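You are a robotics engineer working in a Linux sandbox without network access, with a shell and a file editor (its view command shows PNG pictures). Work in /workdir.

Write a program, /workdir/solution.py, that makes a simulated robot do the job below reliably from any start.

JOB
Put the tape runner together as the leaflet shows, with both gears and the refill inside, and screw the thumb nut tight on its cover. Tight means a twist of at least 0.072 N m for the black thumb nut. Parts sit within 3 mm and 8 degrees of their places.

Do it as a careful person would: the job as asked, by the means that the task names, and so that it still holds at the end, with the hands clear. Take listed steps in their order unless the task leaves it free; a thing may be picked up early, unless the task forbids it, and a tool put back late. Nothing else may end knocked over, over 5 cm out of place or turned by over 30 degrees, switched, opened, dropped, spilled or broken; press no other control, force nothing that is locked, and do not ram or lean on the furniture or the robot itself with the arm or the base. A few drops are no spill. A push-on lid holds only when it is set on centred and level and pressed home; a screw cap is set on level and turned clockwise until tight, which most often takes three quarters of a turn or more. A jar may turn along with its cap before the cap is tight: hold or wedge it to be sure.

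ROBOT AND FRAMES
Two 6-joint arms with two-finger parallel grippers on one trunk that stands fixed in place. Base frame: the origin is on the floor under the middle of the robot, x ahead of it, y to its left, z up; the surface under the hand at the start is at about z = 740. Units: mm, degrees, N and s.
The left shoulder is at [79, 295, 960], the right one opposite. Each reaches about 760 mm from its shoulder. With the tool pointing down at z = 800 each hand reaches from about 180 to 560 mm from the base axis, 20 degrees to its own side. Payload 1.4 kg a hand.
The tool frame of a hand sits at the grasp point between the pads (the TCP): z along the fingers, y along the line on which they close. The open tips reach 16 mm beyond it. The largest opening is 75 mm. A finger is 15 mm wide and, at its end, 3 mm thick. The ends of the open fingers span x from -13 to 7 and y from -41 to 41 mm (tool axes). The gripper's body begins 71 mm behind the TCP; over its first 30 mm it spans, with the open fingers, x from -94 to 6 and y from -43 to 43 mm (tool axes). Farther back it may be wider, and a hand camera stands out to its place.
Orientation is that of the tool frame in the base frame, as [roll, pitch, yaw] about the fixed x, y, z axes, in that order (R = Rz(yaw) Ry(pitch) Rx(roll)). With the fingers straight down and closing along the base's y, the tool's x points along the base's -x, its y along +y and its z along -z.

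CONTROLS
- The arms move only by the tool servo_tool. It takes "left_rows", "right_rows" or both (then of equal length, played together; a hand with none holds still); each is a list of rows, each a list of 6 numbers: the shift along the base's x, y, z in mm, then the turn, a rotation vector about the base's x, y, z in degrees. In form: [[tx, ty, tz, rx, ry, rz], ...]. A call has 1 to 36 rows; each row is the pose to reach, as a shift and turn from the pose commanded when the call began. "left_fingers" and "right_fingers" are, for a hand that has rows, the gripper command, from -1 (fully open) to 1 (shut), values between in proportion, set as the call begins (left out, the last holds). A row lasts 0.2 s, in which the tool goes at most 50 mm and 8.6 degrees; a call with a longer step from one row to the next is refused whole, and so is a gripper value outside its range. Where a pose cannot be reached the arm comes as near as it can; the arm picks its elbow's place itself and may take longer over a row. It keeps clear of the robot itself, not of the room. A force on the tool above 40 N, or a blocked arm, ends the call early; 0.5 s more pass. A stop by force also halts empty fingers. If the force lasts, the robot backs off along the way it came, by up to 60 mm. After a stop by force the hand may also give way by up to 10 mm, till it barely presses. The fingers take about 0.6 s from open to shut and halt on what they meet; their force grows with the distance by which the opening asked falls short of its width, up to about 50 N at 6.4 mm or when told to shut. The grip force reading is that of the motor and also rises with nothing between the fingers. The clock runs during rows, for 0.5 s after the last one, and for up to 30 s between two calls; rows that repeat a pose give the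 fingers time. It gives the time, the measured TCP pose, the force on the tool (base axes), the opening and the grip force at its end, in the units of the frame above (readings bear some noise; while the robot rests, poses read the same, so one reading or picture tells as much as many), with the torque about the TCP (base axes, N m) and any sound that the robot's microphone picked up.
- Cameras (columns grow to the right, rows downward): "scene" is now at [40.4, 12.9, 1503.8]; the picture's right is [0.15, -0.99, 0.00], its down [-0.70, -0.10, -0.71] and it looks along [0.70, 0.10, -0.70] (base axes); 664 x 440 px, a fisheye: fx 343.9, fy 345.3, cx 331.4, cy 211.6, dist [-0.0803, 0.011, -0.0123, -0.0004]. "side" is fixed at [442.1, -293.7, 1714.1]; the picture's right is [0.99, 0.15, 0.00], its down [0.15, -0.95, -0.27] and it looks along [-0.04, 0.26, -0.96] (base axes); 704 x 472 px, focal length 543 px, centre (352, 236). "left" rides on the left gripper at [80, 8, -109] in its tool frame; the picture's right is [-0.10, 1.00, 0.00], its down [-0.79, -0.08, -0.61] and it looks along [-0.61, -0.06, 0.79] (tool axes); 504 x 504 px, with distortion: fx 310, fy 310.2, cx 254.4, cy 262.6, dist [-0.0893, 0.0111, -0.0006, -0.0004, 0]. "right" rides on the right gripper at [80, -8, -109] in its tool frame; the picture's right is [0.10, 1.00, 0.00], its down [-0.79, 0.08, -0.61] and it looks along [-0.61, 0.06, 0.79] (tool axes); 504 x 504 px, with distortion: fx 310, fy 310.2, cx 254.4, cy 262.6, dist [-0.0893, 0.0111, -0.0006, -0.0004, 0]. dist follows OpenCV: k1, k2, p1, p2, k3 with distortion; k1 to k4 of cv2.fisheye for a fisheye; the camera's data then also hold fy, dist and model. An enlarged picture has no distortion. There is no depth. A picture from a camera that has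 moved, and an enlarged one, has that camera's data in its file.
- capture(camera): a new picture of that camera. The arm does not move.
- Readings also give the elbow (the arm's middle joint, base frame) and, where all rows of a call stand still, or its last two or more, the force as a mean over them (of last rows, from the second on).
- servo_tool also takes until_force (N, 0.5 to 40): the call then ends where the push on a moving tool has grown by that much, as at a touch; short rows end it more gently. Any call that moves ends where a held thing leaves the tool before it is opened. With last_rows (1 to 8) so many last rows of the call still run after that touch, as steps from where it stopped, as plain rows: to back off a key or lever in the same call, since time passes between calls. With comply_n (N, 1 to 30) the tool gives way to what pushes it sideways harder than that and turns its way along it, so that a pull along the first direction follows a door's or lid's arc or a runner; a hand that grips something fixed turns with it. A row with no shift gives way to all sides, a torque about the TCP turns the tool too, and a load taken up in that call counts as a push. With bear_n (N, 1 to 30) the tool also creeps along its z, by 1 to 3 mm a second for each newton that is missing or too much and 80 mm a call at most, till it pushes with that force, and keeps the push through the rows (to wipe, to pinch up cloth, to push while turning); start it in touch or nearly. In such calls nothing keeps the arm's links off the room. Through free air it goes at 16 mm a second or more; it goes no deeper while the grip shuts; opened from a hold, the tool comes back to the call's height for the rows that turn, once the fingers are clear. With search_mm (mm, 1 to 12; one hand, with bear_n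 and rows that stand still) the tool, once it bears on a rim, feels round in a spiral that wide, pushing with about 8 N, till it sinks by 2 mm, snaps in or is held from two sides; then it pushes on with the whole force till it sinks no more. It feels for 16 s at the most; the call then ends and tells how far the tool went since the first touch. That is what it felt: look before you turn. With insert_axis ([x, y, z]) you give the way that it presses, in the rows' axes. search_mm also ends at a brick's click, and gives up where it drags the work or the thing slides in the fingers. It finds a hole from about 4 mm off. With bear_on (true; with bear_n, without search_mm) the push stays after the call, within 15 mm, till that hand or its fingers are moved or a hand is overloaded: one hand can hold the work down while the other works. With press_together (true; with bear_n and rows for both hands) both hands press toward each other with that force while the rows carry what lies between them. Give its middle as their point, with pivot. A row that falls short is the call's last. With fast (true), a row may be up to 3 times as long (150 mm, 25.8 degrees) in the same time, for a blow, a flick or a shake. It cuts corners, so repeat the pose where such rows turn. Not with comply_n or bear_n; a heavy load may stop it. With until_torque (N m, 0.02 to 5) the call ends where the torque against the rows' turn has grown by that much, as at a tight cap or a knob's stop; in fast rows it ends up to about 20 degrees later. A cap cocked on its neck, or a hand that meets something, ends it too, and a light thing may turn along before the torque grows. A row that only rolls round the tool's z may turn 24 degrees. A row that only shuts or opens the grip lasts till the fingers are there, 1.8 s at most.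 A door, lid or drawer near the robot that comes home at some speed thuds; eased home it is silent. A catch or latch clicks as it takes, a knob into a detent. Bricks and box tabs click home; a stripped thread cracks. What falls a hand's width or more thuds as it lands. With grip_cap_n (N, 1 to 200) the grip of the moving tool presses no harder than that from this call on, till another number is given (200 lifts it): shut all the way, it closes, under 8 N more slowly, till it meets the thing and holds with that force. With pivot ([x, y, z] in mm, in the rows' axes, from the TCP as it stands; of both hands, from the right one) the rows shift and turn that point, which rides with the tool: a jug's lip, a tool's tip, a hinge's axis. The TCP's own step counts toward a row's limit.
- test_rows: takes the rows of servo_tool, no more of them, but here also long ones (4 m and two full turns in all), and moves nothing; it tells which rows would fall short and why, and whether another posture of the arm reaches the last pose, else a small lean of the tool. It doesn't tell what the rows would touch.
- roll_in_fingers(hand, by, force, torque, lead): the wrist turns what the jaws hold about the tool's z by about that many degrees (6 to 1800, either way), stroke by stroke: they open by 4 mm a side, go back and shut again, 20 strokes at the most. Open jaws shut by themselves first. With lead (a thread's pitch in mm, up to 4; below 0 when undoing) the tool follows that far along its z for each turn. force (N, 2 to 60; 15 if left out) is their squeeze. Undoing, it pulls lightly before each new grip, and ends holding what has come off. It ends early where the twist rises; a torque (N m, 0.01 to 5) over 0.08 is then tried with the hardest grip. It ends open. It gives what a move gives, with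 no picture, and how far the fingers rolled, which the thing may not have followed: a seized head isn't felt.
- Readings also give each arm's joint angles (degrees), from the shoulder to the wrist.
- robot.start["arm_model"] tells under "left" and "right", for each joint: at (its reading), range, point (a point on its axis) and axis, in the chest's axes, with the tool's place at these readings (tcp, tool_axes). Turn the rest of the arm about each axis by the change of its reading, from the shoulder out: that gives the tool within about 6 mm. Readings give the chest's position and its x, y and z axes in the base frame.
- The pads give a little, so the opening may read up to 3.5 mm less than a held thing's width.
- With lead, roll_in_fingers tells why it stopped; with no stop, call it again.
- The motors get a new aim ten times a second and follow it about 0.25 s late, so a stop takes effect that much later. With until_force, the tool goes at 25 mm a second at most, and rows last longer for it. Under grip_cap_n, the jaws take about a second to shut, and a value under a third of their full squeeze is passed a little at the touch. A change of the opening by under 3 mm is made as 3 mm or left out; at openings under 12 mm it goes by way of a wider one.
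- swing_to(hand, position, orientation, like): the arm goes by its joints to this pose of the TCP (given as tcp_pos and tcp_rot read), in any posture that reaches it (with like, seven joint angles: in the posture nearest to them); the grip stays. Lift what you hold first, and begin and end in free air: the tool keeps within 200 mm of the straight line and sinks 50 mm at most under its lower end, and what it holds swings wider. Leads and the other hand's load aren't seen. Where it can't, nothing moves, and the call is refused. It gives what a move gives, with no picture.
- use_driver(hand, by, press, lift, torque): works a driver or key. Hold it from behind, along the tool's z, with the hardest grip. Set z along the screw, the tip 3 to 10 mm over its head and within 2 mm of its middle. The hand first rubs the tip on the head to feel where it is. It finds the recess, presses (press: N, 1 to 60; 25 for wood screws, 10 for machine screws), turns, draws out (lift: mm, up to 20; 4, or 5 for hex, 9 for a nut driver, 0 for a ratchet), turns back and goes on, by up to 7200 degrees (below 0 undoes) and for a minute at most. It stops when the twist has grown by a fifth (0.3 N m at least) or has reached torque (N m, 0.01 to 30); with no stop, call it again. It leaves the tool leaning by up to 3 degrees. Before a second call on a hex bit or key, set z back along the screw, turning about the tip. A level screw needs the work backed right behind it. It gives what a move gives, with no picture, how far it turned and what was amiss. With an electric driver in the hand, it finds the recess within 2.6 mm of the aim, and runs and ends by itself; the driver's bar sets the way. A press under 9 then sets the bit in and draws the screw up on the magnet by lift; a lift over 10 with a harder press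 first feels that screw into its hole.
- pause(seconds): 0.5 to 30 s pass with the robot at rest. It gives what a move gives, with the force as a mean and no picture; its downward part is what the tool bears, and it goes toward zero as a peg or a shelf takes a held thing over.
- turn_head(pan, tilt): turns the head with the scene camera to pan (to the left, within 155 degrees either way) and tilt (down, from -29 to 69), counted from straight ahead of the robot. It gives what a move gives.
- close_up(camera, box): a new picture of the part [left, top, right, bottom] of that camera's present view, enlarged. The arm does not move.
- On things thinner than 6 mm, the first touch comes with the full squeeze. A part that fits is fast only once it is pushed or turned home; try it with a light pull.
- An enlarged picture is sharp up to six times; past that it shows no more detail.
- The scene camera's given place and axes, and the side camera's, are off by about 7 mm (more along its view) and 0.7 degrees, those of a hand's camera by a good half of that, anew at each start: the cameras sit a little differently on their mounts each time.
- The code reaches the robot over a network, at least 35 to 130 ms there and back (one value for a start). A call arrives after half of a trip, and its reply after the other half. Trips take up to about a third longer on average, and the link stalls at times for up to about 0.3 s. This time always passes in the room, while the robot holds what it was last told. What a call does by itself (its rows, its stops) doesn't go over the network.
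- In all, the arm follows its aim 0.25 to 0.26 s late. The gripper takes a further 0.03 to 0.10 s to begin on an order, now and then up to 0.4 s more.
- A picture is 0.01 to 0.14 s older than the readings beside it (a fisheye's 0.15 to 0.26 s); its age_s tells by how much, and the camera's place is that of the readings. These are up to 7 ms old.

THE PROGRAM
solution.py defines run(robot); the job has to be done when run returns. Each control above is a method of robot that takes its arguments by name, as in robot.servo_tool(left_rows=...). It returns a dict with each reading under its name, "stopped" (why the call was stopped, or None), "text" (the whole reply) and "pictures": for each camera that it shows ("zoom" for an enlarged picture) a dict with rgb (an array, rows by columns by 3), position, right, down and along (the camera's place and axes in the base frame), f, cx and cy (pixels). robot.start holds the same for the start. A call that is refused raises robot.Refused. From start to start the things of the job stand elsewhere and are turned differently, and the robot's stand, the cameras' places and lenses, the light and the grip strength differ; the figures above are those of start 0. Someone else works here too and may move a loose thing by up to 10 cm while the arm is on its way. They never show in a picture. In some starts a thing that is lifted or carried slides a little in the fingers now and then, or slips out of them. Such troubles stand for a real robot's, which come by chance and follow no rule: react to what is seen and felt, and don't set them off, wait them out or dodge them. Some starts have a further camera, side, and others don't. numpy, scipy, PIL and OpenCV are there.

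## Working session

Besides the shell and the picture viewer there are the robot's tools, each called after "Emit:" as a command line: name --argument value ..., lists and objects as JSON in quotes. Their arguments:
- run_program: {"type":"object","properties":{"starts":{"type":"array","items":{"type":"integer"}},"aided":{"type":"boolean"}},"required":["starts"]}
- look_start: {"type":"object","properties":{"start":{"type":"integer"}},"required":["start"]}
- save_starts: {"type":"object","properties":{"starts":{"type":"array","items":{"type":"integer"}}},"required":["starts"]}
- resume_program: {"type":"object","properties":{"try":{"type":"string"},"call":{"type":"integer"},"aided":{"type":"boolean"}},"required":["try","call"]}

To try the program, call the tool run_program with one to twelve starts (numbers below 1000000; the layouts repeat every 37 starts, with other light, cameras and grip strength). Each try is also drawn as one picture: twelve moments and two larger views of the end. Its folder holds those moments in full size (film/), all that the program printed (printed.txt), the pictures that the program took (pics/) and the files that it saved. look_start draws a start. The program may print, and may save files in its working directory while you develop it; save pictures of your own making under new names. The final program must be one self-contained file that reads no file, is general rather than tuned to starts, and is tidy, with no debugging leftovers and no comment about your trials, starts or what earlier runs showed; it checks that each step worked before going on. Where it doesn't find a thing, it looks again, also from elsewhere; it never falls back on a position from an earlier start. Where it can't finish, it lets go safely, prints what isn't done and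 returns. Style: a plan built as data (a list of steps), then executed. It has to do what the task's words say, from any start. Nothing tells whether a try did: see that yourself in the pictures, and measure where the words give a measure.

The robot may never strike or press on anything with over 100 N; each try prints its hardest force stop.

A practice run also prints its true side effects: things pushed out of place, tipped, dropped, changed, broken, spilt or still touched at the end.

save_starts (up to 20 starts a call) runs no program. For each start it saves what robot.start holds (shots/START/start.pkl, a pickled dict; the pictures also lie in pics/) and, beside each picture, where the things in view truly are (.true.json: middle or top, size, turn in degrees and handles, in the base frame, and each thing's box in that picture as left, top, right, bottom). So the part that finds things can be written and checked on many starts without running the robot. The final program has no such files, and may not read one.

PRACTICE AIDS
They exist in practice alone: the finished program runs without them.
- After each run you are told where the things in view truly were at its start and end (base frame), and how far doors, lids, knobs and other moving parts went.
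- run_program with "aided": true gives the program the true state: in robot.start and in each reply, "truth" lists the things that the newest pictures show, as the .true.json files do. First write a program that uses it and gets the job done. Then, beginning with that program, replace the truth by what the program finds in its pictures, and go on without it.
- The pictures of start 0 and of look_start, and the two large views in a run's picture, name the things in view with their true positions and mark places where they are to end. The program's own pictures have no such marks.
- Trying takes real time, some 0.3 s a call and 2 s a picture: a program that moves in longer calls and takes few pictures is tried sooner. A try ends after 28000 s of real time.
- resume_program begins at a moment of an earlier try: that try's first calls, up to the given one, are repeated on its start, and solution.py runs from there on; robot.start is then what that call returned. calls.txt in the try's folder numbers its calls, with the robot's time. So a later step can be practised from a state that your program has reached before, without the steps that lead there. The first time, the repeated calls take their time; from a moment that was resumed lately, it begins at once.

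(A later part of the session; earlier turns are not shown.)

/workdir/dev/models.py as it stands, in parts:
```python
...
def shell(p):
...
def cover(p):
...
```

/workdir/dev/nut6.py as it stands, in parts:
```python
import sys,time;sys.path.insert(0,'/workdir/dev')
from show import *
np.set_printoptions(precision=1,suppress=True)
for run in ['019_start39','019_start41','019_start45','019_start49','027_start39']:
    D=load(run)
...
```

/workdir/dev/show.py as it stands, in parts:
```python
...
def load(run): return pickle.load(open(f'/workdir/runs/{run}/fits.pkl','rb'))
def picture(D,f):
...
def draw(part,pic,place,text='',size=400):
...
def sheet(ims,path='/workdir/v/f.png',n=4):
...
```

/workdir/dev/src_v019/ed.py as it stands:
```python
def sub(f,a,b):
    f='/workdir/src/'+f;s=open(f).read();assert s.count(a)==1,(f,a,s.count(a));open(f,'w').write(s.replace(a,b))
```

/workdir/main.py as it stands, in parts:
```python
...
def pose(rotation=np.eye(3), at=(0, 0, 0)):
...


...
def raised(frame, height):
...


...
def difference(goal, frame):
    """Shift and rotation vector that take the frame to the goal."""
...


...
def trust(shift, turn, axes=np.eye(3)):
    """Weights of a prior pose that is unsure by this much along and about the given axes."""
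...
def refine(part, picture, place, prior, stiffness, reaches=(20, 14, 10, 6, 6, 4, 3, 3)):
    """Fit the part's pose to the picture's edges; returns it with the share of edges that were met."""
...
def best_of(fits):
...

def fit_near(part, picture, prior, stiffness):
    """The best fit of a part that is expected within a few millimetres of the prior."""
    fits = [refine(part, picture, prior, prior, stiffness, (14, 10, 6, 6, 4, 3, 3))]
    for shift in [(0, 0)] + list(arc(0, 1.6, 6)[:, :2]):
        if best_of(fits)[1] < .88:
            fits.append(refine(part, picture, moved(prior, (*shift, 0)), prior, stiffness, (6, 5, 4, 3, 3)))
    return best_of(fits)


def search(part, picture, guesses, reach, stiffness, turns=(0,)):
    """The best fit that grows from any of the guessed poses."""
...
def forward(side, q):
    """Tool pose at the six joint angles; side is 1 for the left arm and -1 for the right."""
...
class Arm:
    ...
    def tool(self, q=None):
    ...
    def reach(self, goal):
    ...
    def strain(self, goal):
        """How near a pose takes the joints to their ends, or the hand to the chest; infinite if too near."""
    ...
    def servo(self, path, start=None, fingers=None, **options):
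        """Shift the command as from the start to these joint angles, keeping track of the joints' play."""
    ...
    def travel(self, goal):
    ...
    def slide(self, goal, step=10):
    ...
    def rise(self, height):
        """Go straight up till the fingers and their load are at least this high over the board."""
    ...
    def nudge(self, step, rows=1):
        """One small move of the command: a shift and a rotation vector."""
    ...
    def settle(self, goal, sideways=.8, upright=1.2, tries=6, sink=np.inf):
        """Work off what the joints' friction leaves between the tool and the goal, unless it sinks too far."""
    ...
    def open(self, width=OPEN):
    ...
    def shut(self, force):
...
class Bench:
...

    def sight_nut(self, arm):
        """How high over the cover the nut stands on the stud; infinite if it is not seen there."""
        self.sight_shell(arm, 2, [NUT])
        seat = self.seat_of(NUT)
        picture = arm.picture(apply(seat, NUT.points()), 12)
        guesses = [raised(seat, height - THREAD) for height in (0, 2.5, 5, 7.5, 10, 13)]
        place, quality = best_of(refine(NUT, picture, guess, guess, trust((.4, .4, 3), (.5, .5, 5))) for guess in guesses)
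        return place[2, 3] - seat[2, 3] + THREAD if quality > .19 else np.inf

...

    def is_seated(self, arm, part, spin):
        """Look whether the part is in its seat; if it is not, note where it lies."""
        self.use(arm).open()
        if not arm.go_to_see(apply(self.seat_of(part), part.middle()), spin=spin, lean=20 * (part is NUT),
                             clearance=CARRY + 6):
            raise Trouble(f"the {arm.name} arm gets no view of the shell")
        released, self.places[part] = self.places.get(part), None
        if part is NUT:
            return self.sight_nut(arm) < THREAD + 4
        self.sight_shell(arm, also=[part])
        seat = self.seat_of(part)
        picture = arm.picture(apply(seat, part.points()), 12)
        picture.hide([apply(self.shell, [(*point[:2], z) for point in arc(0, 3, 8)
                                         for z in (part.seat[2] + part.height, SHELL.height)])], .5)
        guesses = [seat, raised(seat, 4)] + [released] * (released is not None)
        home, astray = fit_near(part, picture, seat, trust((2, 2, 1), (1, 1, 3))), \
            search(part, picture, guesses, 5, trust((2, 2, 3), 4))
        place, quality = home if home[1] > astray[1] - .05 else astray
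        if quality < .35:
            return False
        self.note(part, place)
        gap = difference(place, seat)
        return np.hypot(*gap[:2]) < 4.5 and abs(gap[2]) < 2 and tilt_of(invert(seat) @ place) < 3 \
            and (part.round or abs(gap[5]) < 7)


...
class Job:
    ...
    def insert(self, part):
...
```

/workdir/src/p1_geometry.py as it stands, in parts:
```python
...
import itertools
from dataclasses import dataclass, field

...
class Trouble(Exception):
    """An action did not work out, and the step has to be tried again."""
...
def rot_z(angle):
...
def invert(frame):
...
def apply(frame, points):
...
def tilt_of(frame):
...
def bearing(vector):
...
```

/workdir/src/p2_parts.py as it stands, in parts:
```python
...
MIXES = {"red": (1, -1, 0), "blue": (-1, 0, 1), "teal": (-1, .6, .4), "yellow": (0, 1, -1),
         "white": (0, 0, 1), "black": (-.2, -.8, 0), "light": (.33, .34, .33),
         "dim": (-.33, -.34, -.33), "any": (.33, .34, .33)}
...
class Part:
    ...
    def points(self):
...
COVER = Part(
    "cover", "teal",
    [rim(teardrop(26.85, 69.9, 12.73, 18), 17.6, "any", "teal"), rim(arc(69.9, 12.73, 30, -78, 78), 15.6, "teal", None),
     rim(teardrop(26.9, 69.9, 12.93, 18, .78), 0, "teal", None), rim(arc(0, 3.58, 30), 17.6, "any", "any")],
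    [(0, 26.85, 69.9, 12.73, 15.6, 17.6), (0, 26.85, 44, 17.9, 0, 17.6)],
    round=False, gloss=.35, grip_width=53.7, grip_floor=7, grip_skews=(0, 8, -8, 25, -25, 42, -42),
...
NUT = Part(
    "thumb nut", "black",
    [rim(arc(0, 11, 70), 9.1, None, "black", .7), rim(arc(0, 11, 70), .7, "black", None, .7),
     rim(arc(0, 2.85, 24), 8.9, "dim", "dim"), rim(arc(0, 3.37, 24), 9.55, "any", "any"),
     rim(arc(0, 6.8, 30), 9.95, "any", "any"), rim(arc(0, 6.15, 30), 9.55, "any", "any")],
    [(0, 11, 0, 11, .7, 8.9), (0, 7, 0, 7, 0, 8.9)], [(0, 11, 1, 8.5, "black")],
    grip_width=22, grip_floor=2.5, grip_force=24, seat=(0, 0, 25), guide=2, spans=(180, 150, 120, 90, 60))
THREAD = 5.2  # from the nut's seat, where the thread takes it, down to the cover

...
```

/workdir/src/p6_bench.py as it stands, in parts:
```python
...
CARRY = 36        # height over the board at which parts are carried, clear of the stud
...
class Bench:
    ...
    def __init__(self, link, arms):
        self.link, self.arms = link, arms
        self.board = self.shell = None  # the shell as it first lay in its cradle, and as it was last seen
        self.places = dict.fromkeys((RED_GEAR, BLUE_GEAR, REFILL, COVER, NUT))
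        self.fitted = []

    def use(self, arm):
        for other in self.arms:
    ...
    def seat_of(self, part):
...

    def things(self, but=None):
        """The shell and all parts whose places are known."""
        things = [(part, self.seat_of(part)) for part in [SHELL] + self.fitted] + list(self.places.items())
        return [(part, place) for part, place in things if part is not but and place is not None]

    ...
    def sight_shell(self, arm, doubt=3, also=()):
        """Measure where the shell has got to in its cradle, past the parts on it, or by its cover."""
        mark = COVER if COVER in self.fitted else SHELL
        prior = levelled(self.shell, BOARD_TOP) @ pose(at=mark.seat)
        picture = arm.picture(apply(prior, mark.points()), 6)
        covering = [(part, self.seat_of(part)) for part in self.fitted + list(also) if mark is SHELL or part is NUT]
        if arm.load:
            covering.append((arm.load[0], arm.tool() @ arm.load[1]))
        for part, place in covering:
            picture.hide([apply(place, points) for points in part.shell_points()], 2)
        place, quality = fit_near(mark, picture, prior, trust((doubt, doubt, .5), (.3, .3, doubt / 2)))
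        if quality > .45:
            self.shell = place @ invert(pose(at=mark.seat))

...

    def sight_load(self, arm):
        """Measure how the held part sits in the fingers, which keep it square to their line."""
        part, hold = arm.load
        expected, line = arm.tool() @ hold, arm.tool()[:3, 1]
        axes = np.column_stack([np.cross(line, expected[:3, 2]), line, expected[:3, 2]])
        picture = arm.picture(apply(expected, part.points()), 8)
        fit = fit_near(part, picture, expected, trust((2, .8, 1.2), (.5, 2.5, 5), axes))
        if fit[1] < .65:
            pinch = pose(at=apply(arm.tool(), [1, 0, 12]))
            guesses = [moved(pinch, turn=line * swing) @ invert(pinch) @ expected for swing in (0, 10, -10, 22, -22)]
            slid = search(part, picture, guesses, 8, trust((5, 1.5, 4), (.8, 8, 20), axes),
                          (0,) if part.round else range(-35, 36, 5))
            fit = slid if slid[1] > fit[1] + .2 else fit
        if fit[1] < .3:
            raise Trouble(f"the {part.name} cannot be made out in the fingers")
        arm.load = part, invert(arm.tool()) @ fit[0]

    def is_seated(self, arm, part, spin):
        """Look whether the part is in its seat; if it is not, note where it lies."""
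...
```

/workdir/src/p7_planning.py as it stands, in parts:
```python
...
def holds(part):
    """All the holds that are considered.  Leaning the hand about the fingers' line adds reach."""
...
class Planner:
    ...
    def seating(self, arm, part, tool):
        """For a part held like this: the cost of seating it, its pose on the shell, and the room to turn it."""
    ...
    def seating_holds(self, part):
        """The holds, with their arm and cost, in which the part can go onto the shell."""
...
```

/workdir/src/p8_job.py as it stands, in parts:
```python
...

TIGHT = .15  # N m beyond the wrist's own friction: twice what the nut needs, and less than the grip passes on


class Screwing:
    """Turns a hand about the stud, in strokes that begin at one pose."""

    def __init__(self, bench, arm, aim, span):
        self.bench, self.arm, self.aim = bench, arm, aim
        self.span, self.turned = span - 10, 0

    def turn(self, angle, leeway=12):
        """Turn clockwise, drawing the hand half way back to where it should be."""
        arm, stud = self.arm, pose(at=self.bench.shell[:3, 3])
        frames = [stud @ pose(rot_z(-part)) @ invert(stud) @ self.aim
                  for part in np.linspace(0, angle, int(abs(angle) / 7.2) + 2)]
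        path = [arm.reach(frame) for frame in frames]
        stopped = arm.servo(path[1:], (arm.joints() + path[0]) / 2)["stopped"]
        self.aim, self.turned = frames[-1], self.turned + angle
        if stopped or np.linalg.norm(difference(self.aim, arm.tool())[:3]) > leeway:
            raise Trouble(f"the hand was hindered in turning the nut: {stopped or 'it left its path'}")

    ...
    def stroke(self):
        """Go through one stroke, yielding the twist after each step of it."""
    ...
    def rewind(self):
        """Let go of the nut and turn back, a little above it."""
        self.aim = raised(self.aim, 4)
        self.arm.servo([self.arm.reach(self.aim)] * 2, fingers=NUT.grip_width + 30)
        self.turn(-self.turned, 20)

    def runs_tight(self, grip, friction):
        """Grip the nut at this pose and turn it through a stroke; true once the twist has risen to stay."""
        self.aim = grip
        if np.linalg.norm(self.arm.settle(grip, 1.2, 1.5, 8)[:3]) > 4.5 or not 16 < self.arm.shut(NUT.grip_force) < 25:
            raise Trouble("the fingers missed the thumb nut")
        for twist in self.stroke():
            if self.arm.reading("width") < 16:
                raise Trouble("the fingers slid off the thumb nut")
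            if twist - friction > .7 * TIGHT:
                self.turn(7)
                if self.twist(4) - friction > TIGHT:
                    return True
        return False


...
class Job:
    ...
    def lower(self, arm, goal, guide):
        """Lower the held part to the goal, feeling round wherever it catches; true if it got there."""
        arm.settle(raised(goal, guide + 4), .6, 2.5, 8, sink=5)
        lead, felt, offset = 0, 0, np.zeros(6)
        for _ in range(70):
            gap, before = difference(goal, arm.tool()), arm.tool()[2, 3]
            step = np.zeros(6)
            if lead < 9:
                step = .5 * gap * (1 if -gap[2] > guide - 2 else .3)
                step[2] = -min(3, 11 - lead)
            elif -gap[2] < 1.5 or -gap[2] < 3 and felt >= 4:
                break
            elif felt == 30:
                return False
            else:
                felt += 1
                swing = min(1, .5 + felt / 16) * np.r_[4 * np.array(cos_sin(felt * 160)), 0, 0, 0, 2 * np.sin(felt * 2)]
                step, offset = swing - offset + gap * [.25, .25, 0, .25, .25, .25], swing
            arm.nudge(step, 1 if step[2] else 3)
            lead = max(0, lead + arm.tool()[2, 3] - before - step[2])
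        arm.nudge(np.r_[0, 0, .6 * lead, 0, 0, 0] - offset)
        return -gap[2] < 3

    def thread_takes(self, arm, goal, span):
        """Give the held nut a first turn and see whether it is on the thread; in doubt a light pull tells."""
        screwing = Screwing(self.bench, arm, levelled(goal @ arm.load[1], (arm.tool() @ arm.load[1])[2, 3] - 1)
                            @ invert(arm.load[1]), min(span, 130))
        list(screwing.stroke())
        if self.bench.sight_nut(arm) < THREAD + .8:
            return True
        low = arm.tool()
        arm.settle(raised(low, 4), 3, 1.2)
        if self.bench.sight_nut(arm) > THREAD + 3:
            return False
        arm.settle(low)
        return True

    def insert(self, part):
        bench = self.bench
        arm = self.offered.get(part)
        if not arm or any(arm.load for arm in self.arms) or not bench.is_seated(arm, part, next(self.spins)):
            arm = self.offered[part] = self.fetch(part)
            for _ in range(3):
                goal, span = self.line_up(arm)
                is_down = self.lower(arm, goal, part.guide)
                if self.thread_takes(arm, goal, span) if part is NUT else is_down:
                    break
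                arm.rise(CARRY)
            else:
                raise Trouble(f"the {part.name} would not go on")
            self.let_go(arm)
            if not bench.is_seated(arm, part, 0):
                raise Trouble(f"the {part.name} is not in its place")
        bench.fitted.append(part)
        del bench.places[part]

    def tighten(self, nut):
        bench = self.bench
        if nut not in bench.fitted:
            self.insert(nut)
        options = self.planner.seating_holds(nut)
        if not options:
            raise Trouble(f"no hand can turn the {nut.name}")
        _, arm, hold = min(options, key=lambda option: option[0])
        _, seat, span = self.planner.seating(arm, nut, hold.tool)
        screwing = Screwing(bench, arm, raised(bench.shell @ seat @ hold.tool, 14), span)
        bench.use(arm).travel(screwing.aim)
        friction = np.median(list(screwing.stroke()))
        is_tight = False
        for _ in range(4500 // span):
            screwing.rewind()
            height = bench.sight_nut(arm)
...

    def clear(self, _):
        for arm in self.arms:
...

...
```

View /workdir/v/f.png

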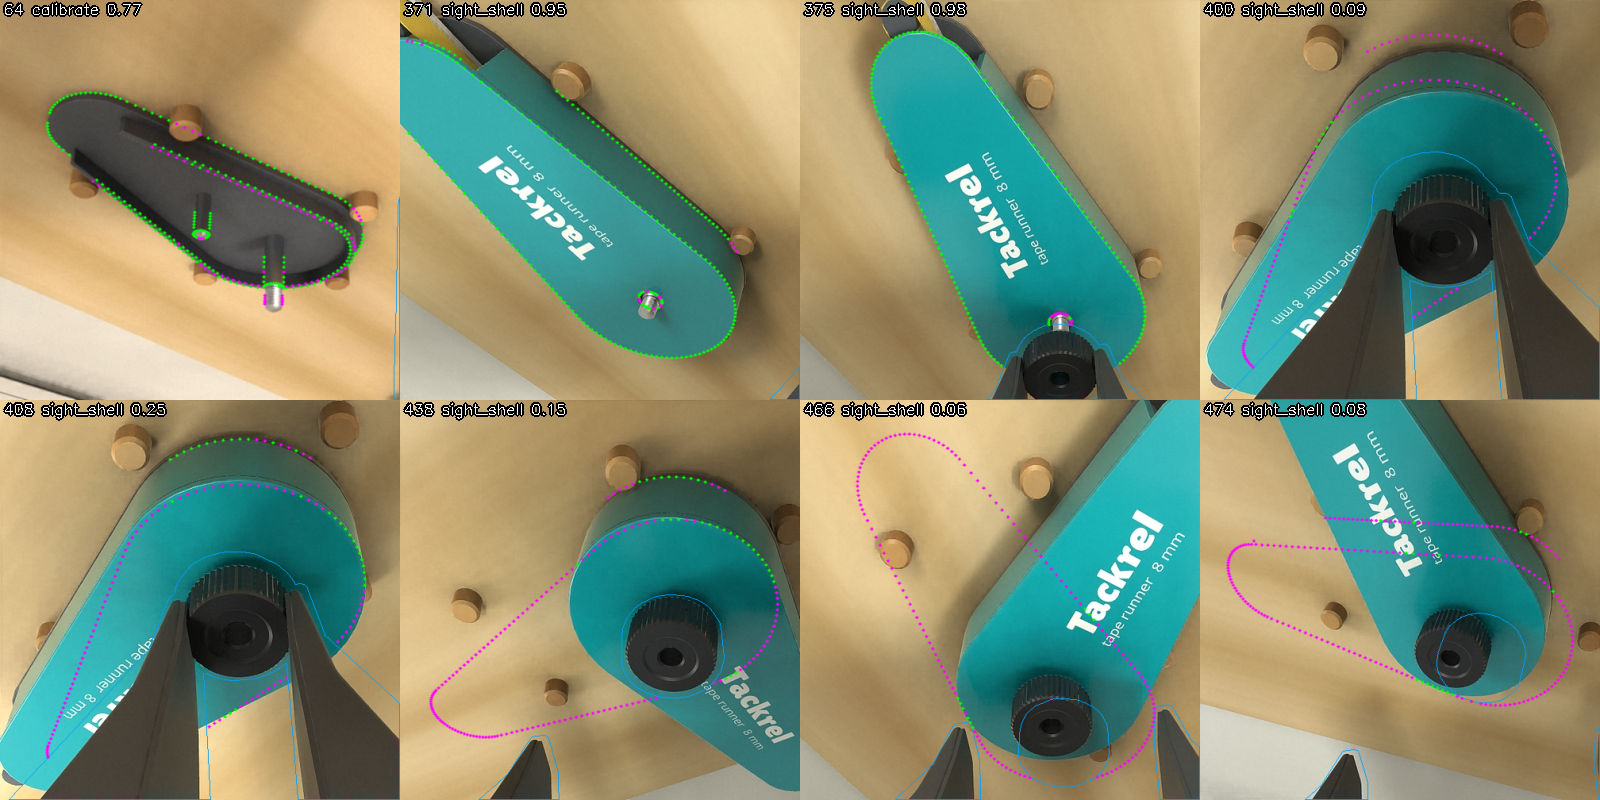

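```bash
cd /workdir; cat > dev/nut7.py <<'E'
import sys,time,dataclasses;sys.path.insert(0,'/workdir/dev')
from show import *
np.set_printoptions(precision=1,suppress=True)
M.MIXES['grey']=(1,-.6,-.4);M.MIX_INDEX['grey']=len(M.MIXES)-1;M.MIX_WEIGHTS=np.array(list(M.MIXES.values()),np.float32);M.IS_HUE=np.abs(M.MIX_WEIGHTS.sum(1))<.1
rim,arc=M.rim,M.arc
A=dataclasses.replace(M.NUT,rims=[rim(arc(0,11,70),9.1,None,'black',.7),rim(arc(0,11,70),.7,'grey',None,.7),M.NUT.rims[2]],flanks=[(0,11,1,8.5,'grey')])
B=dataclasses.replace(A,rims=[rim(arc(0,11,70),9.1,'grey','black',.7),rim(arc(0,11,70),.7,'grey',None,.7),M.NUT.rims[2]])
C=dataclasses.replace(A,rims=[rim(arc(0,11,70),9.1,None,'black',.7),rim(arc(0,11,70),.7,'grey',None,.7),*M.NUT.rims[2:]])
ims=[]
for run in ['027_start39','028_start6','028_start82','028_start15']:
    D=load(run);rows=[]
    for k,f in enumerate([f for f in D['fits'] if f['who']=='sight_nut'][:16]):
        pic=picture(D,f);g0=f['a'][0];row=[f['r'][1],0]
        for P in (A,B,C):
            p,q=M.refine(P,pic,g0,g0,M.trust((.4,.4,3),(.5,.5,5)));row+=[q,p[2,3]-f['r'][0][2,3]]
            if P is B and k in(0,1,6,12): ims.append(draw(P,pic,p,f'{q:.2f}'))
        rows.append(row)
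    rows=np.array(rows);np.set_printoptions(precision=2);print(run,'min',rows.min(0),'\n   mean',rows.mean(0))
    for f in D['fits']:
        if f['part']=='cover' and f['who']=='is_seated' and f['fn']=='fit_near':
            pic=picture(D,f);pic.hidden[:]=0;seat=f['r'][0]@M.pose(at=(0,0,25-2.2))
            gs=[M.raised(seat,h-M.THREAD) for h in (0,2.5,5,7.5,10,13)]
            print('  bare',[round(M.best_of(M.refine(P,pic,g,g,M.trust((.4,.4,3),(.5,.5,5))) for g in gs)[1],2) for P in (M.NUT,A,B,C)])
sheet(ims)
E
python3 dev/nut7.py
```

```text
027_start39 min [ 0.3   0.    0.37 -0.26  0.22 -7.73  0.34 -0.27] 
   mean [ 0.39  0.    0.57 -0.05  0.52 -0.55  0.52 -0.06]
028_start6 min [ 0.24  0.    0.38 -0.18  0.32 -0.19  0.32 -0.17] 
   mean [ 0.31  0.    0.48 -0.04  0.45 -0.05  0.42 -0.04]
  bare [0.05, 0.09, 0.07, 0.07]
028_start82 min [ 0.37  0.    0.63 -0.17  0.55 -0.18  0.58 -0.18] 
   mean [ 0.44  0.    0.72 -0.04  0.63 -0.04  0.65 -0.05]
  bare [0.05, 0.04, 0.03, 0.05]
028_start15 min [ 0.51  0.    0.13  0.02  0.44  0.02  0.12 -0.05] 
   mean [0.65 0.   0.66 0.21 0.56 0.04 0.61 0.18]
  bare [0.06, 0.09, 0.08, 0.08]
```

```bash
cd /workdir; cat >> dev/nut7.py <<'E'
ims=[]
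for run in ['027_start39','028_start6','028_start15']:
    D=load(run)
    for k,f in enumerate([f for f in D['fits'] if f['who']=='sight_nut'][:16]):
        pic=picture(D,f);g0=f['a'][0]
        r=[M.refine(P,pic,g0,g0,M.trust((.4,.4,3),(.5,.5,5))) for P in (A,B)]
        if min(x[1] for x in r)<.36 or k==4: ims+=[draw(P,pic,p,f'{f["n"]} {q:.2f}') for P,(p,q) in zip((A,B),r)]
sheet(ims[:12])
E
python3 dev/nut7.py >/dev/null
```

```text
(no output)
```

View /workdir/v/f.png

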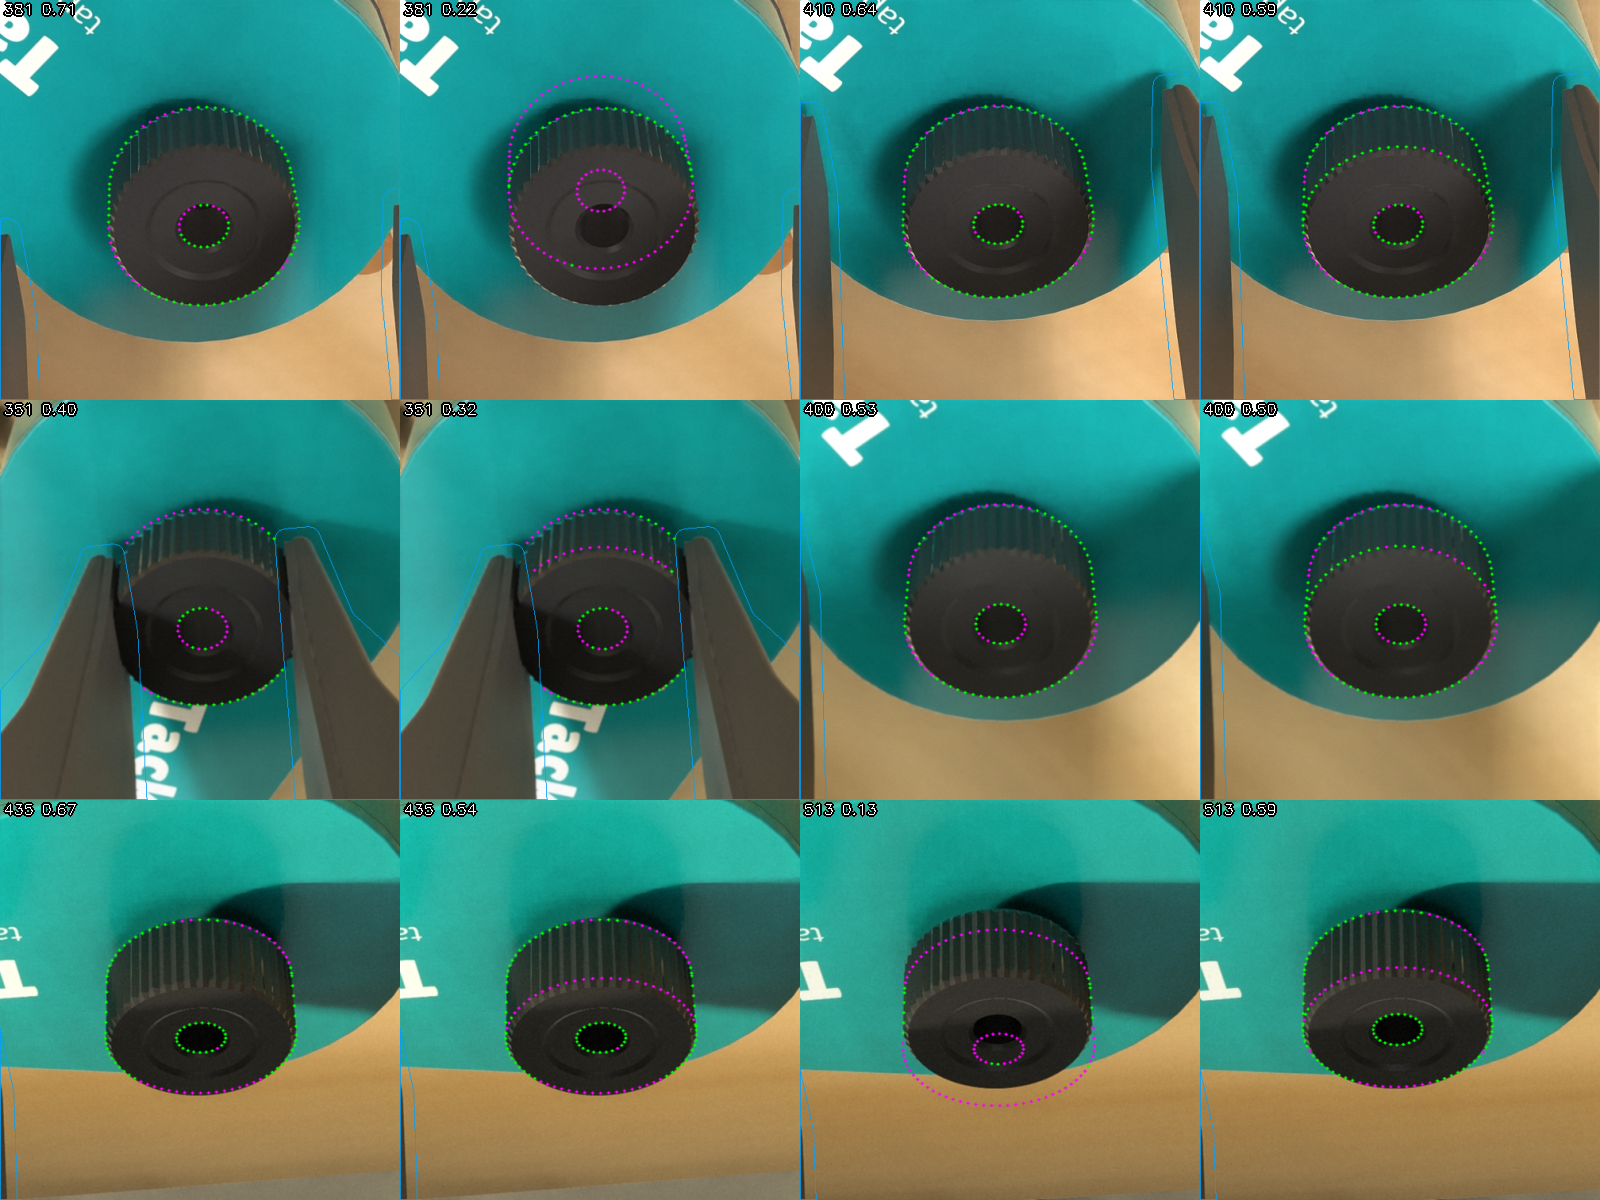

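```bash
cd /workdir; ls runs/*/lag.pkl; cat > dev/kp.py <<'E'
import sys,glob,pickle;sys.path.insert(0,'/workdir')
import numpy as np,main as M
np.set_printoptions(precision=2,suppress=True,linewidth=200)
D=pickle.load(open(glob.glob('/workdir/runs/*/lag.pkl')[-1],'rb'))
def jac(side,q):
    T=M.forward(side,q);J=np.array([M.difference(M.forward(side,q+.01*e),T)/.01 for e in np.eye(6)]).T
    return J*np.array([1e-3*180/np.pi]*3+[1]*3)[:,None]
L=np.array([d[1]-d[2] for d in D]);T=np.array([-jac(-1,d[2]).T@np.r_[d[3],d[4]] for d in D])
for j in range(6):
    a=np.polyfit(L[1:,j],T[1:,j],1);print(j,'Nm/deg',a,'res',np.std(T[1:,j]-np.polyval(a,L[1:,j])).round(3),'lead range',L[1:,j].min().round(2),L[1:,j].max().round(2),'tau range',T[:,j].min().round(2),T[:,j].max().round(2))
for k in list(range(2,20))+list(range(37,75)): print(D[k][0],'dq',D[k][2]-D[k-1][2],'lead',L[k],'tau',T[k])
E
python3 dev/kp.py
```

```text
runs/024_start49/lag.pkl
0 Nm/deg [ 0.18 -0.  ] res 0.279 lead range -0.2 0.54 tau range -0.67 0.9
1 Nm/deg [-0.02 -0.19] res 0.901 lead range -1.81 0.93 tau range -2.08 1.53
2 Nm/deg [-0.03 -0.08] res 1.508 lead range -1.81 3.46 tau range -3.23 3.12
3 Nm/deg [ 0.06 -0.05] res 1.489 lead range -1.82 1.37 tau range -3.33 3.29
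4 Nm/deg [ 0.12 -0.01] res 0.087 lead range -0.8 0.49 tau range -0.26 0.22
5 Nm/deg [ 0.3  -0.09] res 0.179 lead range -0.21 0.53 tau range -0.55 0.62
home dq [  1.75  -3.63   7.44   6.54  -8.24 -95.61] lead [ 0.17 -0.33  0.04  0.21  0.22 -0.02] tau [-0.21  1.53  3.12  3.29  0.11  0.52]
fwd dq [-0.29  0.85 -1.96 -2.42 -0.05 21.79] lead [ 0.39  0.21 -0.75  0.7   0.44  0.4 ] tau [-0.23  1.5   3.05  3.29 -0.07  0.62]
fwd dq [-0.14  1.64 -3.82 -0.91  1.31 21.92] lead [ 0.19 -0.01  0.32  0.01  0.49  0.34] tau [-0.12 -2.03 -3.23 -3.33  0.05 -0.41]
fwd dq [-0.41  0.24 -0.22 -2.34  2.41 21.55] lead [ 0.06  0.93 -1.74  1.25  0.39  0.27] tau [-0.08 -1.43 -1.98 -1.92  0.07 -0.08]
fwd dq [-0.63  1.05 -2.04 -0.17  3.11 20.95] lead [ 0.03  0.49 -0.85  0.78  0.21  0.49] tau [ 0.2  -1.17 -1.33 -1.16  0.    0.03]
fwd dq [-0.63  0.41 -0.12 -0.02  3.32 21.2 ] lead [-0.06 -0.15 -0.26  0.52  0.04  0.35] tau [-0.04 -0.77 -0.88 -0.78  0.04  0.11]
fwd dq [-0.65 -0.61  0.57  0.99  3.34 21.13] lead [-0.06 -0.5   1.07 -0.3  -0.34  0.37] tau [-0.15 -1.83 -2.89 -3.04 -0.02  0.36]
fwd dq [-0.52 -0.89  2.19  1.11  2.08 21.47] lead [-0.05 -0.98  1.55 -0.57 -0.05  0.34] tau [-0.67 -1.52 -2.3  -2.32  0.16  0.34]
fwd dq [-0.44 -0.62  0.91  2.74  1.37 21.71] lead [ 0.1  -1.81  3.46 -1.79  0.03  0.44] tau [ 0.21  0.08  0.06  0.03 -0.1   0.05]
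back dq [  0.38   0.41  -0.57  -2.84  -0.61 -21.38] lead [ 0.01 -0.77  1.21 -0.48 -0.8   0.01] tau [ 0.9   0.89  2.41  2.93 -0.18 -0.48]
back dq [  0.33   1.43  -2.58  -0.8   -2.47 -21.22] lead [ 0.19 -0.84  1.13 -0.52 -0.71 -0.21] tau [-0.06 -0.63 -0.54 -0.35 -0.06 -0.01]
back dq [  0.6    1.06  -2.73   0.16  -3.1  -21.23] lead [ 0.25 -0.93  1.96 -0.84 -0.57 -0.14] tau [ 0.29 -0.8  -1.17 -1.22 -0.12  0.05]
back dq [  0.68  -0.69   1.74  -1.05  -3.25 -21.35] lead [ 0.28 -0.02 -0.25  0.49 -0.48  0.15] tau [ 0.43 -0.87 -0.69 -0.39 -0.05 -0.05]
back dq [  0.43  -0.76   1.01   0.71  -3.4  -21.05] lead [ 0.52  0.13 -0.12  0.41 -0.    0.02] tau [ 0.06  1.24  2.03  2.16 -0.1   0.12]
back dq [  0.77  -0.63   2.14   1.08  -2.39 -21.53] lead [ 0.29 -0.42  0.02  0.43  0.08  0.08] tau [ 0.15 -1.19 -1.86 -1.9   0.1  -0.33]
back dq [  0.22  -1.84   3.04   1.73  -1.23 -21.92] lead [ 0.41  0.01 -0.27  0.3  -0.05  0.15] tau [ 0.11 -1.62 -2.71 -2.74  0.11 -0.55]
back dq [  0.08  -0.21   1.08   2.85  -0.52 -22.03] lead [ 0.4  -1.18  1.41 -0.62  0.3  -0.04] tau [ 0.02 -2.05 -2.86 -2.59  0.16 -0.52]
fwd dq [ 0.11  0.25 -1.4  -2.92  0.21 21.68] lead [ 0.22 -0.03  0.06  0.37  0.26  0.49] tau [-0.22  1.06  2.32  2.59  0.1   0.51]
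z dq [-0.04  0.    0.02 -0.02 -0.01 -0.04] lead [ 0.16 -0.15 -0.79  1.13  0.39  0.53] tau [ 0.68  0.27  0.91  0.9  -0.24  0.1 ]
z dq [ 0.08 -0.07  0.1   0.17  0.05  0.17] lead [ 0.08 -0.13 -1.01  1.15  0.33  0.36] tau [-0.36 -0.46 -0.23  0.02  0.15  0.02]
z dq [-0.05  0.06 -0.24  0.18 -0.01 -0.05] lead [ 0.13 -0.25 -0.9   1.15  0.34  0.41] tau [-0.42 -0.07 -0.16 -0.13  0.14 -0.03]
z dq [-0.02 -0.05 -0.14  0.19 -0.   -0.02] lead [ 0.15 -0.25 -0.89  1.15  0.34  0.42] tau [-0.09 -1.62 -1.03 -0.16  0.08 -0.02]
z dq [ 0.01 -0.17  0.12  0.15  0.02  0.01] lead [ 0.13 -0.13 -1.14  1.18  0.33  0.41] tau [ 0.36 -0.99 -0.5   0.05 -0.08  0.02]
z dq [ 0.06  0.08 -0.37  0.28  0.01  0.06] lead [ 0.07 -0.27 -0.91  1.08  0.32  0.34] tau [-0.15 -0.52 -0.41 -0.12  0.04  0.03]
z dq [-0.19 -0.03 -0.35  0.4  -0.11 -0.09] lead [ 0.25 -0.29 -0.69  0.87  0.43  0.43] tau [ 0.17 -1.37 -2.88 -2.48 -0.03 -0.03]
z dq [ 0.11  0.01 -0.37  0.25  0.09  0.01] lead [ 0.14 -0.35 -0.45  0.81  0.34  0.42] tau [-0.11 -0.46 -0.5  -0.3   0.07  0.01]
z dq [-0.    0.02 -0.29  0.27 -0.   -0.  ] lead [ 0.15 -0.41 -0.3   0.72  0.34  0.42] tau [ 0.06 -0.83 -0.81 -0.42  0.    0.01]
z dq [ 0.   -0.   -0.01  0.02  0.    0.  ] lead [ 0.14 -0.46 -0.43  0.89  0.34  0.42] tau [-0.35 -0.51 -0.36 -0.09  0.11  0.01]
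z dq [-0.02 -0.11 -0.12  0.13 -0.02 -0.01] lead [ 0.16 -0.39 -0.45  0.95  0.36  0.43] tau [-0.33 -0.21 -0.14 -0.    0.17 -0.04]
z dq [ 0.05  0.05 -0.2   0.25  0.02  0.05] lead [ 0.11 -0.49 -0.39  0.88  0.34  0.38] tau [-0.58 -0.21 -0.03  0.11  0.22 -0.02]
z dq [0. 0. 0. 0. 0. 0.] lead [ 0.11 -0.44 -0.25  0.7   0.34  0.38] tau [ 0.17 -0.25 -0.11  0.04 -0.01  0.04]
z dq [ 0.   -0.13  0.22 -0.19  0.    0.1 ] lead [ 0.11 -0.27 -0.33  0.7   0.34  0.28] tau [-0.23  0.53  2.08  2.11  0.14  0.02]
z dq [ 0.08  0.11 -0.09  0.08  0.01 -0.02] lead [ 0.03 -0.33 -0.09  0.43  0.33  0.31] tau [-0.03  0.96  1.78  1.47  0.03  0.08]
z dq [-0.11 -0.13  0.52 -0.39 -0.   -0.01] lead [ 0.14 -0.15 -0.48  0.64  0.33  0.32] tau [ 0.36  0.57  0.94  0.71 -0.1   0.07]
z dq [-0.    0.08 -0.11  0.03 -0.   -0.  ] lead [ 0.15 -0.18 -0.23  0.43  0.33  0.32] tau [ 0.24  0.14  0.32  0.28 -0.08  0.08]
z dq [-0.01 -0.01  0.06 -0.15 -0.01 -0.  ] lead [ 0.16 -0.12 -0.17  0.4   0.34  0.33] tau [ 0.2  -0.03  0.02  0.04 -0.05  0.01]
z dq [ 0.   -0.01 -0.03  0.04  0.    0.  ] lead [ 0.16 -0.06 -0.01  0.18  0.34  0.33] tau [ 0.02  0.22  0.28  0.17  0.03 -0.01]
z dq [-0.06 -0.05  0.48 -0.43 -0.01 -0.06] lead [ 0.22  0.04 -0.36  0.43  0.35  0.4 ] tau [ 0.6   1.26  2.82  2.5  -0.17  0.12]
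z dq [ 0.08  0.05  0.09 -0.04  0.03  0.08] lead [ 0.15  0.04 -0.32  0.29  0.33  0.32] tau [-0.18 -0.06  0.17  0.23  0.07 -0.01]
z dq [-0.02 -0.02  0.01 -0.19 -0.03 -0.01] lead [ 0.17  0.12 -0.2   0.29  0.36  0.34] tau [-0.38  0.03  0.21  0.22  0.13 -0.04]
z dq [ 0.    0.02  0.04 -0.05  0.    0.  ] lead [ 0.17  0.16 -0.12  0.17  0.36  0.34] tau [ 0.58 -0.59 -1.06 -0.89 -0.18  0.02]
z dq [ 0.11 -0.04  0.68 -0.64  0.    0.01] lead [ 0.06  0.25 -0.67  0.63  0.36  0.33] tau [ 0.03 -0.52 -1.46 -1.36  0.01 -0.02]
z dq [-0.19  0.1  -0.62  0.43 -0.03 -0.09] lead [ 0.25 -0.01 -0.43  0.74  0.38  0.42] tau [-0.08 -1.19 -1.79 -1.33  0.05 -0.06]
z dq [ 0.07 -0.05 -0.39  0.44  0.01  0.07] lead [ 0.18 -0.12 -0.42  0.85  0.37  0.35] tau [ 0.03 -0.08 -0.2  -0.17 -0.   -0.  ]
z dq [ 0.08 -0.06 -0.09  0.44  0.05  0.07] lead [ 0.1  -0.21 -0.74  0.96  0.32  0.27] tau [ 0.06 -0.16 -0.16 -0.07  0.01  0.01]
z dq [-0.02 -0.16 -0.41  0.47 -0.03 -0.12] lead [ 0.11 -0.18 -0.76  1.05  0.35  0.38] tau [-0.33  0.14  1.59  1.84  0.12  0.06]
z dq [-0.09  0.12 -0.16  0.04  0.    0.01] lead [ 0.2  -0.17 -0.17  0.45  0.35  0.37] tau [-0.19  1.    1.16  0.72  0.1   0.01]
z dq [ 0.02 -0.05  0.69 -0.74 -0.01  0.02] lead [ 0.19  0.03 -0.45  0.63  0.36  0.36] tau [-0.47  0.21  0.59  0.55  0.18  0.02]
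z dq [-0.02  0.04 -0.05 -0.18 -0.03 -0.01] lead [ 0.21  0.15 -0.01  0.27  0.39  0.37] tau [-0.09  0.05  0.01 -0.04  0.07 -0.04]
z dq [ 0.08 -0.    0.39 -0.6   0.09  0.09] lead [ 0.13  0.32 -0.03  0.33  0.3   0.29] tau [-0.01  0.2   0.08 -0.04 -0.02  0.05]
x dq [ 0.   -0.01 -0.01  0.02  0.    0.  ] lead [ 0.1   0.46 -0.27  0.43  0.3   0.26] tau [ 0.24  0.29  0.09 -0.07 -0.07  0.05]
x dq [-0.03  0.03 -0.   -0.02 -0.01 -0.03] lead [ 0.09  0.57 -0.53  0.58  0.3   0.26] tau [-0.4   0.24 -0.13 -0.3   0.15 -0.01]
x dq [ 0.05  0.17 -0.31 -0.06 -0.03 -0.04] lead [ 0.01  0.53 -0.48  0.77  0.33  0.27] tau [-0.09  0.86  2.14  1.93  0.04  0.1 ]
x dq [-0.09  0.14 -0.11  0.07  0.01  0.01] lead [ 0.07  0.52 -0.63  0.82  0.31  0.23] tau [-0.14 -0.27 -0.33 -0.22  0.06 -0.02]
x dq [-0.04  0.14 -0.17  0.03 -0.01 -0.04] lead [ 0.08  0.53 -0.73  0.92  0.31  0.24] tau [-0.04 -1.32 -2.31 -1.87  0.06 -0.08]
x dq [ 0.01 -0.02 -0.13  0.15  0.    0.01] lead [ 0.04  0.68 -0.86  0.9   0.3   0.2 ] tau [ 0.12 -0.16 -0.63 -0.63 -0.02 -0.03]
```

```bash
cd /workdir/src; cp -r /workdir/src /workdir/dev/src_v028; cat > /tmp/e.py <<'E'
import sys;sys.path.insert(0,'/workdir/src')
from ed import sub
sub('p1_geometry.py',"from dataclasses import dataclass, field","from dataclasses import dataclass, field, replace")
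sub('p2_parts.py','''"white": (0, 0, 1), "black": (-.2, -.8, 0), "light": (.33, .34, .33),''','''"grey": (1, -.6, -.4), "white": (0, 0, 1), "black": (-.2, -.8, 0), "light": (.33, .34, .33),''')
sub('p2_parts.py',"THREAD = 5.2",'''NUT_ON_COVER = replace(NUT, rims=[NUT.rims[0], rim(arc(0, 11, 70), .7, "grey", None, .7), NUT.rims[2]],
                       flanks=[(0, 11, 1, 8.5, "grey")])
THREAD = 5.2''')
sub('p6_bench.py',"""        self.fitted = []
""","""        self.fitted = []
        self.nut_height = np.inf        # over the cover
""")
sub('p6_bench.py',"""    def things(self, but=None):""","""    def is_cradled(self):
        gap = difference(self.shell, self.board)
        return np.hypot(*gap[:2]) < 7 and abs(gap[2]) < 1.8 and tilt_of(self.shell) < 2.5 and abs(gap[5]) < 7

    def things(self, but=None):""")
s=open('p6_bench.py').read()
a=s.index("        if quality > .45:\n            self.shell = place");b=s.index("    def sight_load")
s=s[:a]+'''        if quality < .6 and NUT in also:
            guesses = [self.seat_of(COVER), prior, raised(prior, 4), self.board @ pose(at=COVER.seat)]
            astray = search(COVER, arm.picture(prior[None, :3, 3], 90), guesses, 14, trust((8, 8, 4), (5, 5, 20)),
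                            range(0, 360, 8))
            place, quality = astray if astray[1] > quality + .15 else (place, quality)
        if quality > .45:
            self.shell = place @ invert(pose(at=mark.seat))

    def sight_nut(self, arm):
        """How high over the cover the nut stands on the stud; infinite if it is not seen there."""
        self.sight_shell(arm, 2, [NUT])
        foot = self.seat_of(NUT) @ pose(at=(0, 0, -THREAD))
        picture = arm.picture(apply(self.seat_of(NUT), NUT.points()), 12)
        guesses = [foot @ pose(at=(0, 0, height)) for height in (0, 2.5, 5, 7.5, 10, 13)]
        place, quality = best_of(refine(NUT_ON_COVER, picture, guess, guess, trust((.4, .4, 3), (.5, .5, 5)))
                                 for guess in guesses)
        self.nut_height = place[2, 3] - foot[2, 3] if quality > .22 else np.inf
        return self.nut_height

'''+s[b:]
open('p6_bench.py','w').write(s)
sub('p6_bench.py','''"""Measure where the shell has got to in its cradle, past the parts on it, or by its cover."""''',
 '''"""Measure where the shell has got to, past the parts on it or by its cover; the nut may have taken it along."""''')

sub('p8_job.py',"less than the grip passes on\n","less than the grip passes on\nPRESS = 14   # how far the command lies below the gripped nut, to keep the runner down between the cradle's pegs\n")
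sub('p8_job.py',"""        self.span, self.turned = span - 10, 0
""","""        self.span, self.turned, self.lead = span - 10, 0, 0

    def press(self, lead):
        self.arm.nudge(np.r_[0, 0, self.lead - lead, 0, 0, 0], 2)
        self.lead = lead
""")
sub('p8_job.py',"""        arm, stud = self.arm, pose(at=self.bench.shell[:3, 3])
""","""        arm, stud = self.arm, pose(at=self.bench.shell[:3, 3])
        if self.lead:
            self.aim = raised(self.aim, arm.tool()[2, 3] - self.aim[2, 3])
""")
sub('p8_job.py',"""        self.aim = raised(self.aim, 4)
        self.arm.servo([self.arm.reach(self.aim)] * 2, fingers=NUT.grip_width + 30)
""","""        path = [self.arm.reach(raised(self.arm.tool(), rise)) for rise in [self.lead / 2] * 3 + [self.lead + 5] * 2]
        self.arm.servo(path, fingers=NUT.grip_width + 30)
        self.aim, self.lead = raised(self.aim, 5), 0
""")
sub('p8_job.py','''        if np.linalg.norm(self.arm.settle(grip, 1.2, 1.5, 8)[:3]) > 4.5 or not 16 < self.arm.shut(NUT.grip_force) < 25:
            raise Trouble("the fingers missed the thumb nut")
''','''        grip_nut(self.arm, grip)
        self.press(PRESS)
''')
sub('p8_job.py','''class Screwing:''','''def grip_nut(arm, grip):
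    if np.linalg.norm(arm.settle(grip, 1.2, 1.5, 8)[:3]) > 4.5 or not 16 < arm.shut(NUT.grip_force) < 25:
        raise Trouble("the fingers missed the thumb nut")


class Screwing:''')
sub('p8_job.py',"""            step = np.zeros(6)
            if lead < 9:
                step = .5 * gap * (1 if -gap[2] > guide - 2 else .3)
                step[2] = -min(3, 11 - lead)
""","""            step, is_free = np.zeros(6), -gap[2] > guide + 1.5
            if lead < 9 + 8 * is_free:
                step = .5 * gap * (1 if -gap[2] > guide - 2 else .3)
                step[2] = -min(3, 11 + 8 * is_free - lead)
""")
sub('p8_job.py',"""            lead = max(0, lead + arm.tool()[2, 3] - before - step[2])
""","""            sunk = before - arm.tool()[2, 3]
            lead = max(0, lead - sunk - step[2])
            if is_free and sunk > 1:
                lead = min(lead, 3)
""")
s=open('p8_job.py').read()
a=s.index("    def thread_takes");b=s.index("    def insert")
s=s[:a]+'''    def thread_takes(self, arm, goal, span):
        """Give the held nut a first turn and see whether it is on the thread; in doubt a light pull tells."""
        screwing = Screwing(self.bench, arm, goal, min(span, 130))
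        screwing.press(PRESS - 4)
        list(screwing.stroke())
        height = self.bench.sight_nut(arm)
        screwing.press(2)
        if height < THREAD + .8:
            return True
        low = arm.tool()
        arm.settle(raised(low, 4), 3, 1.2)
        if THREAD + 3 < self.bench.sight_nut(arm) < np.inf:
            return False
        arm.settle(low)
        return True

'''+s[b:]
a=s.index("    def tighten");b=s.index("    def clear")
s=s[:a]+'''    def nut_hold(self):
        """Where on the shell the nut is taken: low, so that the fingers have all of its height."""
        return pose(at=(0, 0, NUT.seat[2] - THREAD + max(self.bench.nut_height - 2, -.5)))

    def cradle(self):
        """Carry the runner by its nut back between the pegs, or as far round as the hand gets."""
        bench, options = self.bench, []
        askew = bearing((invert(bench.board) @ bench.shell)[:, 0])
        for arm, hold, rest in itertools.product(self.arms, holds(NUT), (0, .5, .75)):
            grip, goal = (shell @ self.nut_hold() @ hold.tool for shell in (bench.shell, bench.board @ pose(rot_z(rest * askew))))
            cost = sum(arm.strain(raised(frame, rise)) for frame in (grip, goal) for rise in (0, 20))
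            options.append((cost + (hold.lean / 17) ** 2 + 40 * rest, arm, grip, goal))
        _, arm, grip, goal = min(options, key=lambda option: option[0])
        bench.use(arm).rise(CARRY + 4)
        arm.travel(raised(grip, 18))
        arm.open(NUT.grip_width + 30)
        grip_nut(arm, grip)
        arm.slide(raised(grip, 15))
        arm.slide(raised(goal, 12))
        self.lower(arm, goal, 5)
        arm.open(NUT.grip_width + 30)
        arm.rise(CARRY + 4)
        bench.shell = goal @ invert(grip) @ bench.shell
        bench.is_seated(arm, NUT, 0)

    def run_down(self):
        """Turn the nut stroke by stroke; true once it is tight, false if it or the runner is out of place."""
        bench, options = self.bench, self.planner.seating_holds(NUT)
        if not options:
            raise Trouble("no hand can turn the thumb nut")
        _, arm, hold = min(options, key=lambda option: option[0])
        _, seat, span = self.planner.seating(arm, NUT, hold.tool)
        screwing = Screwing(bench, arm, raised(bench.shell @ seat @ hold.tool, 14), span)
        bench.use(arm).travel(screwing.aim)
        friction = np.median(list(screwing.stroke()))
        is_tight = False
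        for _ in range(4500 // span):
            screwing.rewind()
            height = bench.sight_nut(arm)
            if is_tight and height < 1.8:
                return True
            if height > THREAD + 4 or not bench.is_cradled():
                return False
            is_tight = screwing.runs_tight(bench.shell @ self.nut_hold() @ pose(seat[:3, :3]) @ hold.tool, friction)
        raise Trouble("the thumb nut does not get tight on the cover")

    def tighten(self, nut):
        bench = self.bench
        for _ in range(10):
            if bench.nut_height > THREAD + 4 and nut in bench.fitted:
                bench.fitted.remove(nut)
            if nut not in bench.fitted:
                self.insert(nut)
            if not bench.is_cradled():
                self.cradle()
            elif self.run_down():
                return
        raise Trouble("the runner does not stay in its cradle, or the nut on its stud")

'''+s[b:]
open('p8_job.py','w').write(s)
E
python3 /tmp/e.py; grep -n "places" p6_bench.py p8_job.py p7_planning.py
```

```text
p6_bench.py:14:        self.places = dict.fromkeys((RED_GEAR, BLUE_GEAR, REFILL, COVER, NUT))
p6_bench.py:32:        """The shell and all parts whose places are known."""
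p6_bench.py:33:        things = [(part, self.seat_of(part)) for part in [SHELL] + self.fitted] + list(self.places.items())
p6_bench.py:48:            if len(near) and part.distance(apply(invert(place), near)).min() < 2 * (part in self.places):
p6_bench.py:97:        for part in self.places:
p6_bench.py:98:            self.places[part] = self.identify(part, top_view, in_view, close_up)
p6_bench.py:106:                self.places[part] = self.identify(part, *arm.picture(target[None], 400).map(MAP_CELLS), arm.picture)
p6_bench.py:107:                if self.places[part] is not None:
p6_bench.py:111:        """Find a part whose place is not known, looking from ever other places."""
p6_bench.py:113:            if self.shell is None or part is not SHELL and self.places[part] is None:
p6_bench.py:115:        if self.shell is not None and part is not SHELL and self.places[part] is None:
p6_bench.py:117:        if self.shell is None or part is not SHELL and self.places[part] is None:
p6_bench.py:140:        self.places[part] = place if tilt_of(place) > 2.5 else levelled(place)
p6_bench.py:141:        return self.places[part]
p6_bench.py:145:        rough = self.places[part]
p6_bench.py:155:        self.places[part] = None
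p6_bench.py:211:        released, self.places[part] = self.places.get(part), None
p8_job.py:96:        nearest = max(self.arms, key=lambda arm: arm.side * bench.places[part][1, 3])
p8_job.py:101:        bench, place = self.bench, self.bench.places[part]
p8_job.py:116:            bench.places[part] = None
p8_job.py:136:        self.bench.places[part] = arm.tool() @ arm.load[1]
p8_job.py:244:        del bench.places[part]
p8_job.py:317:                    self.bench.places[part] = arm.load = None
p7_planning.py:70:        """Free places on the board, with the cost of taking the part from there to the shell."""
p7_planning.py:100:        place, seating_holds = self.bench.places[part], self.seating_holds(part)
```

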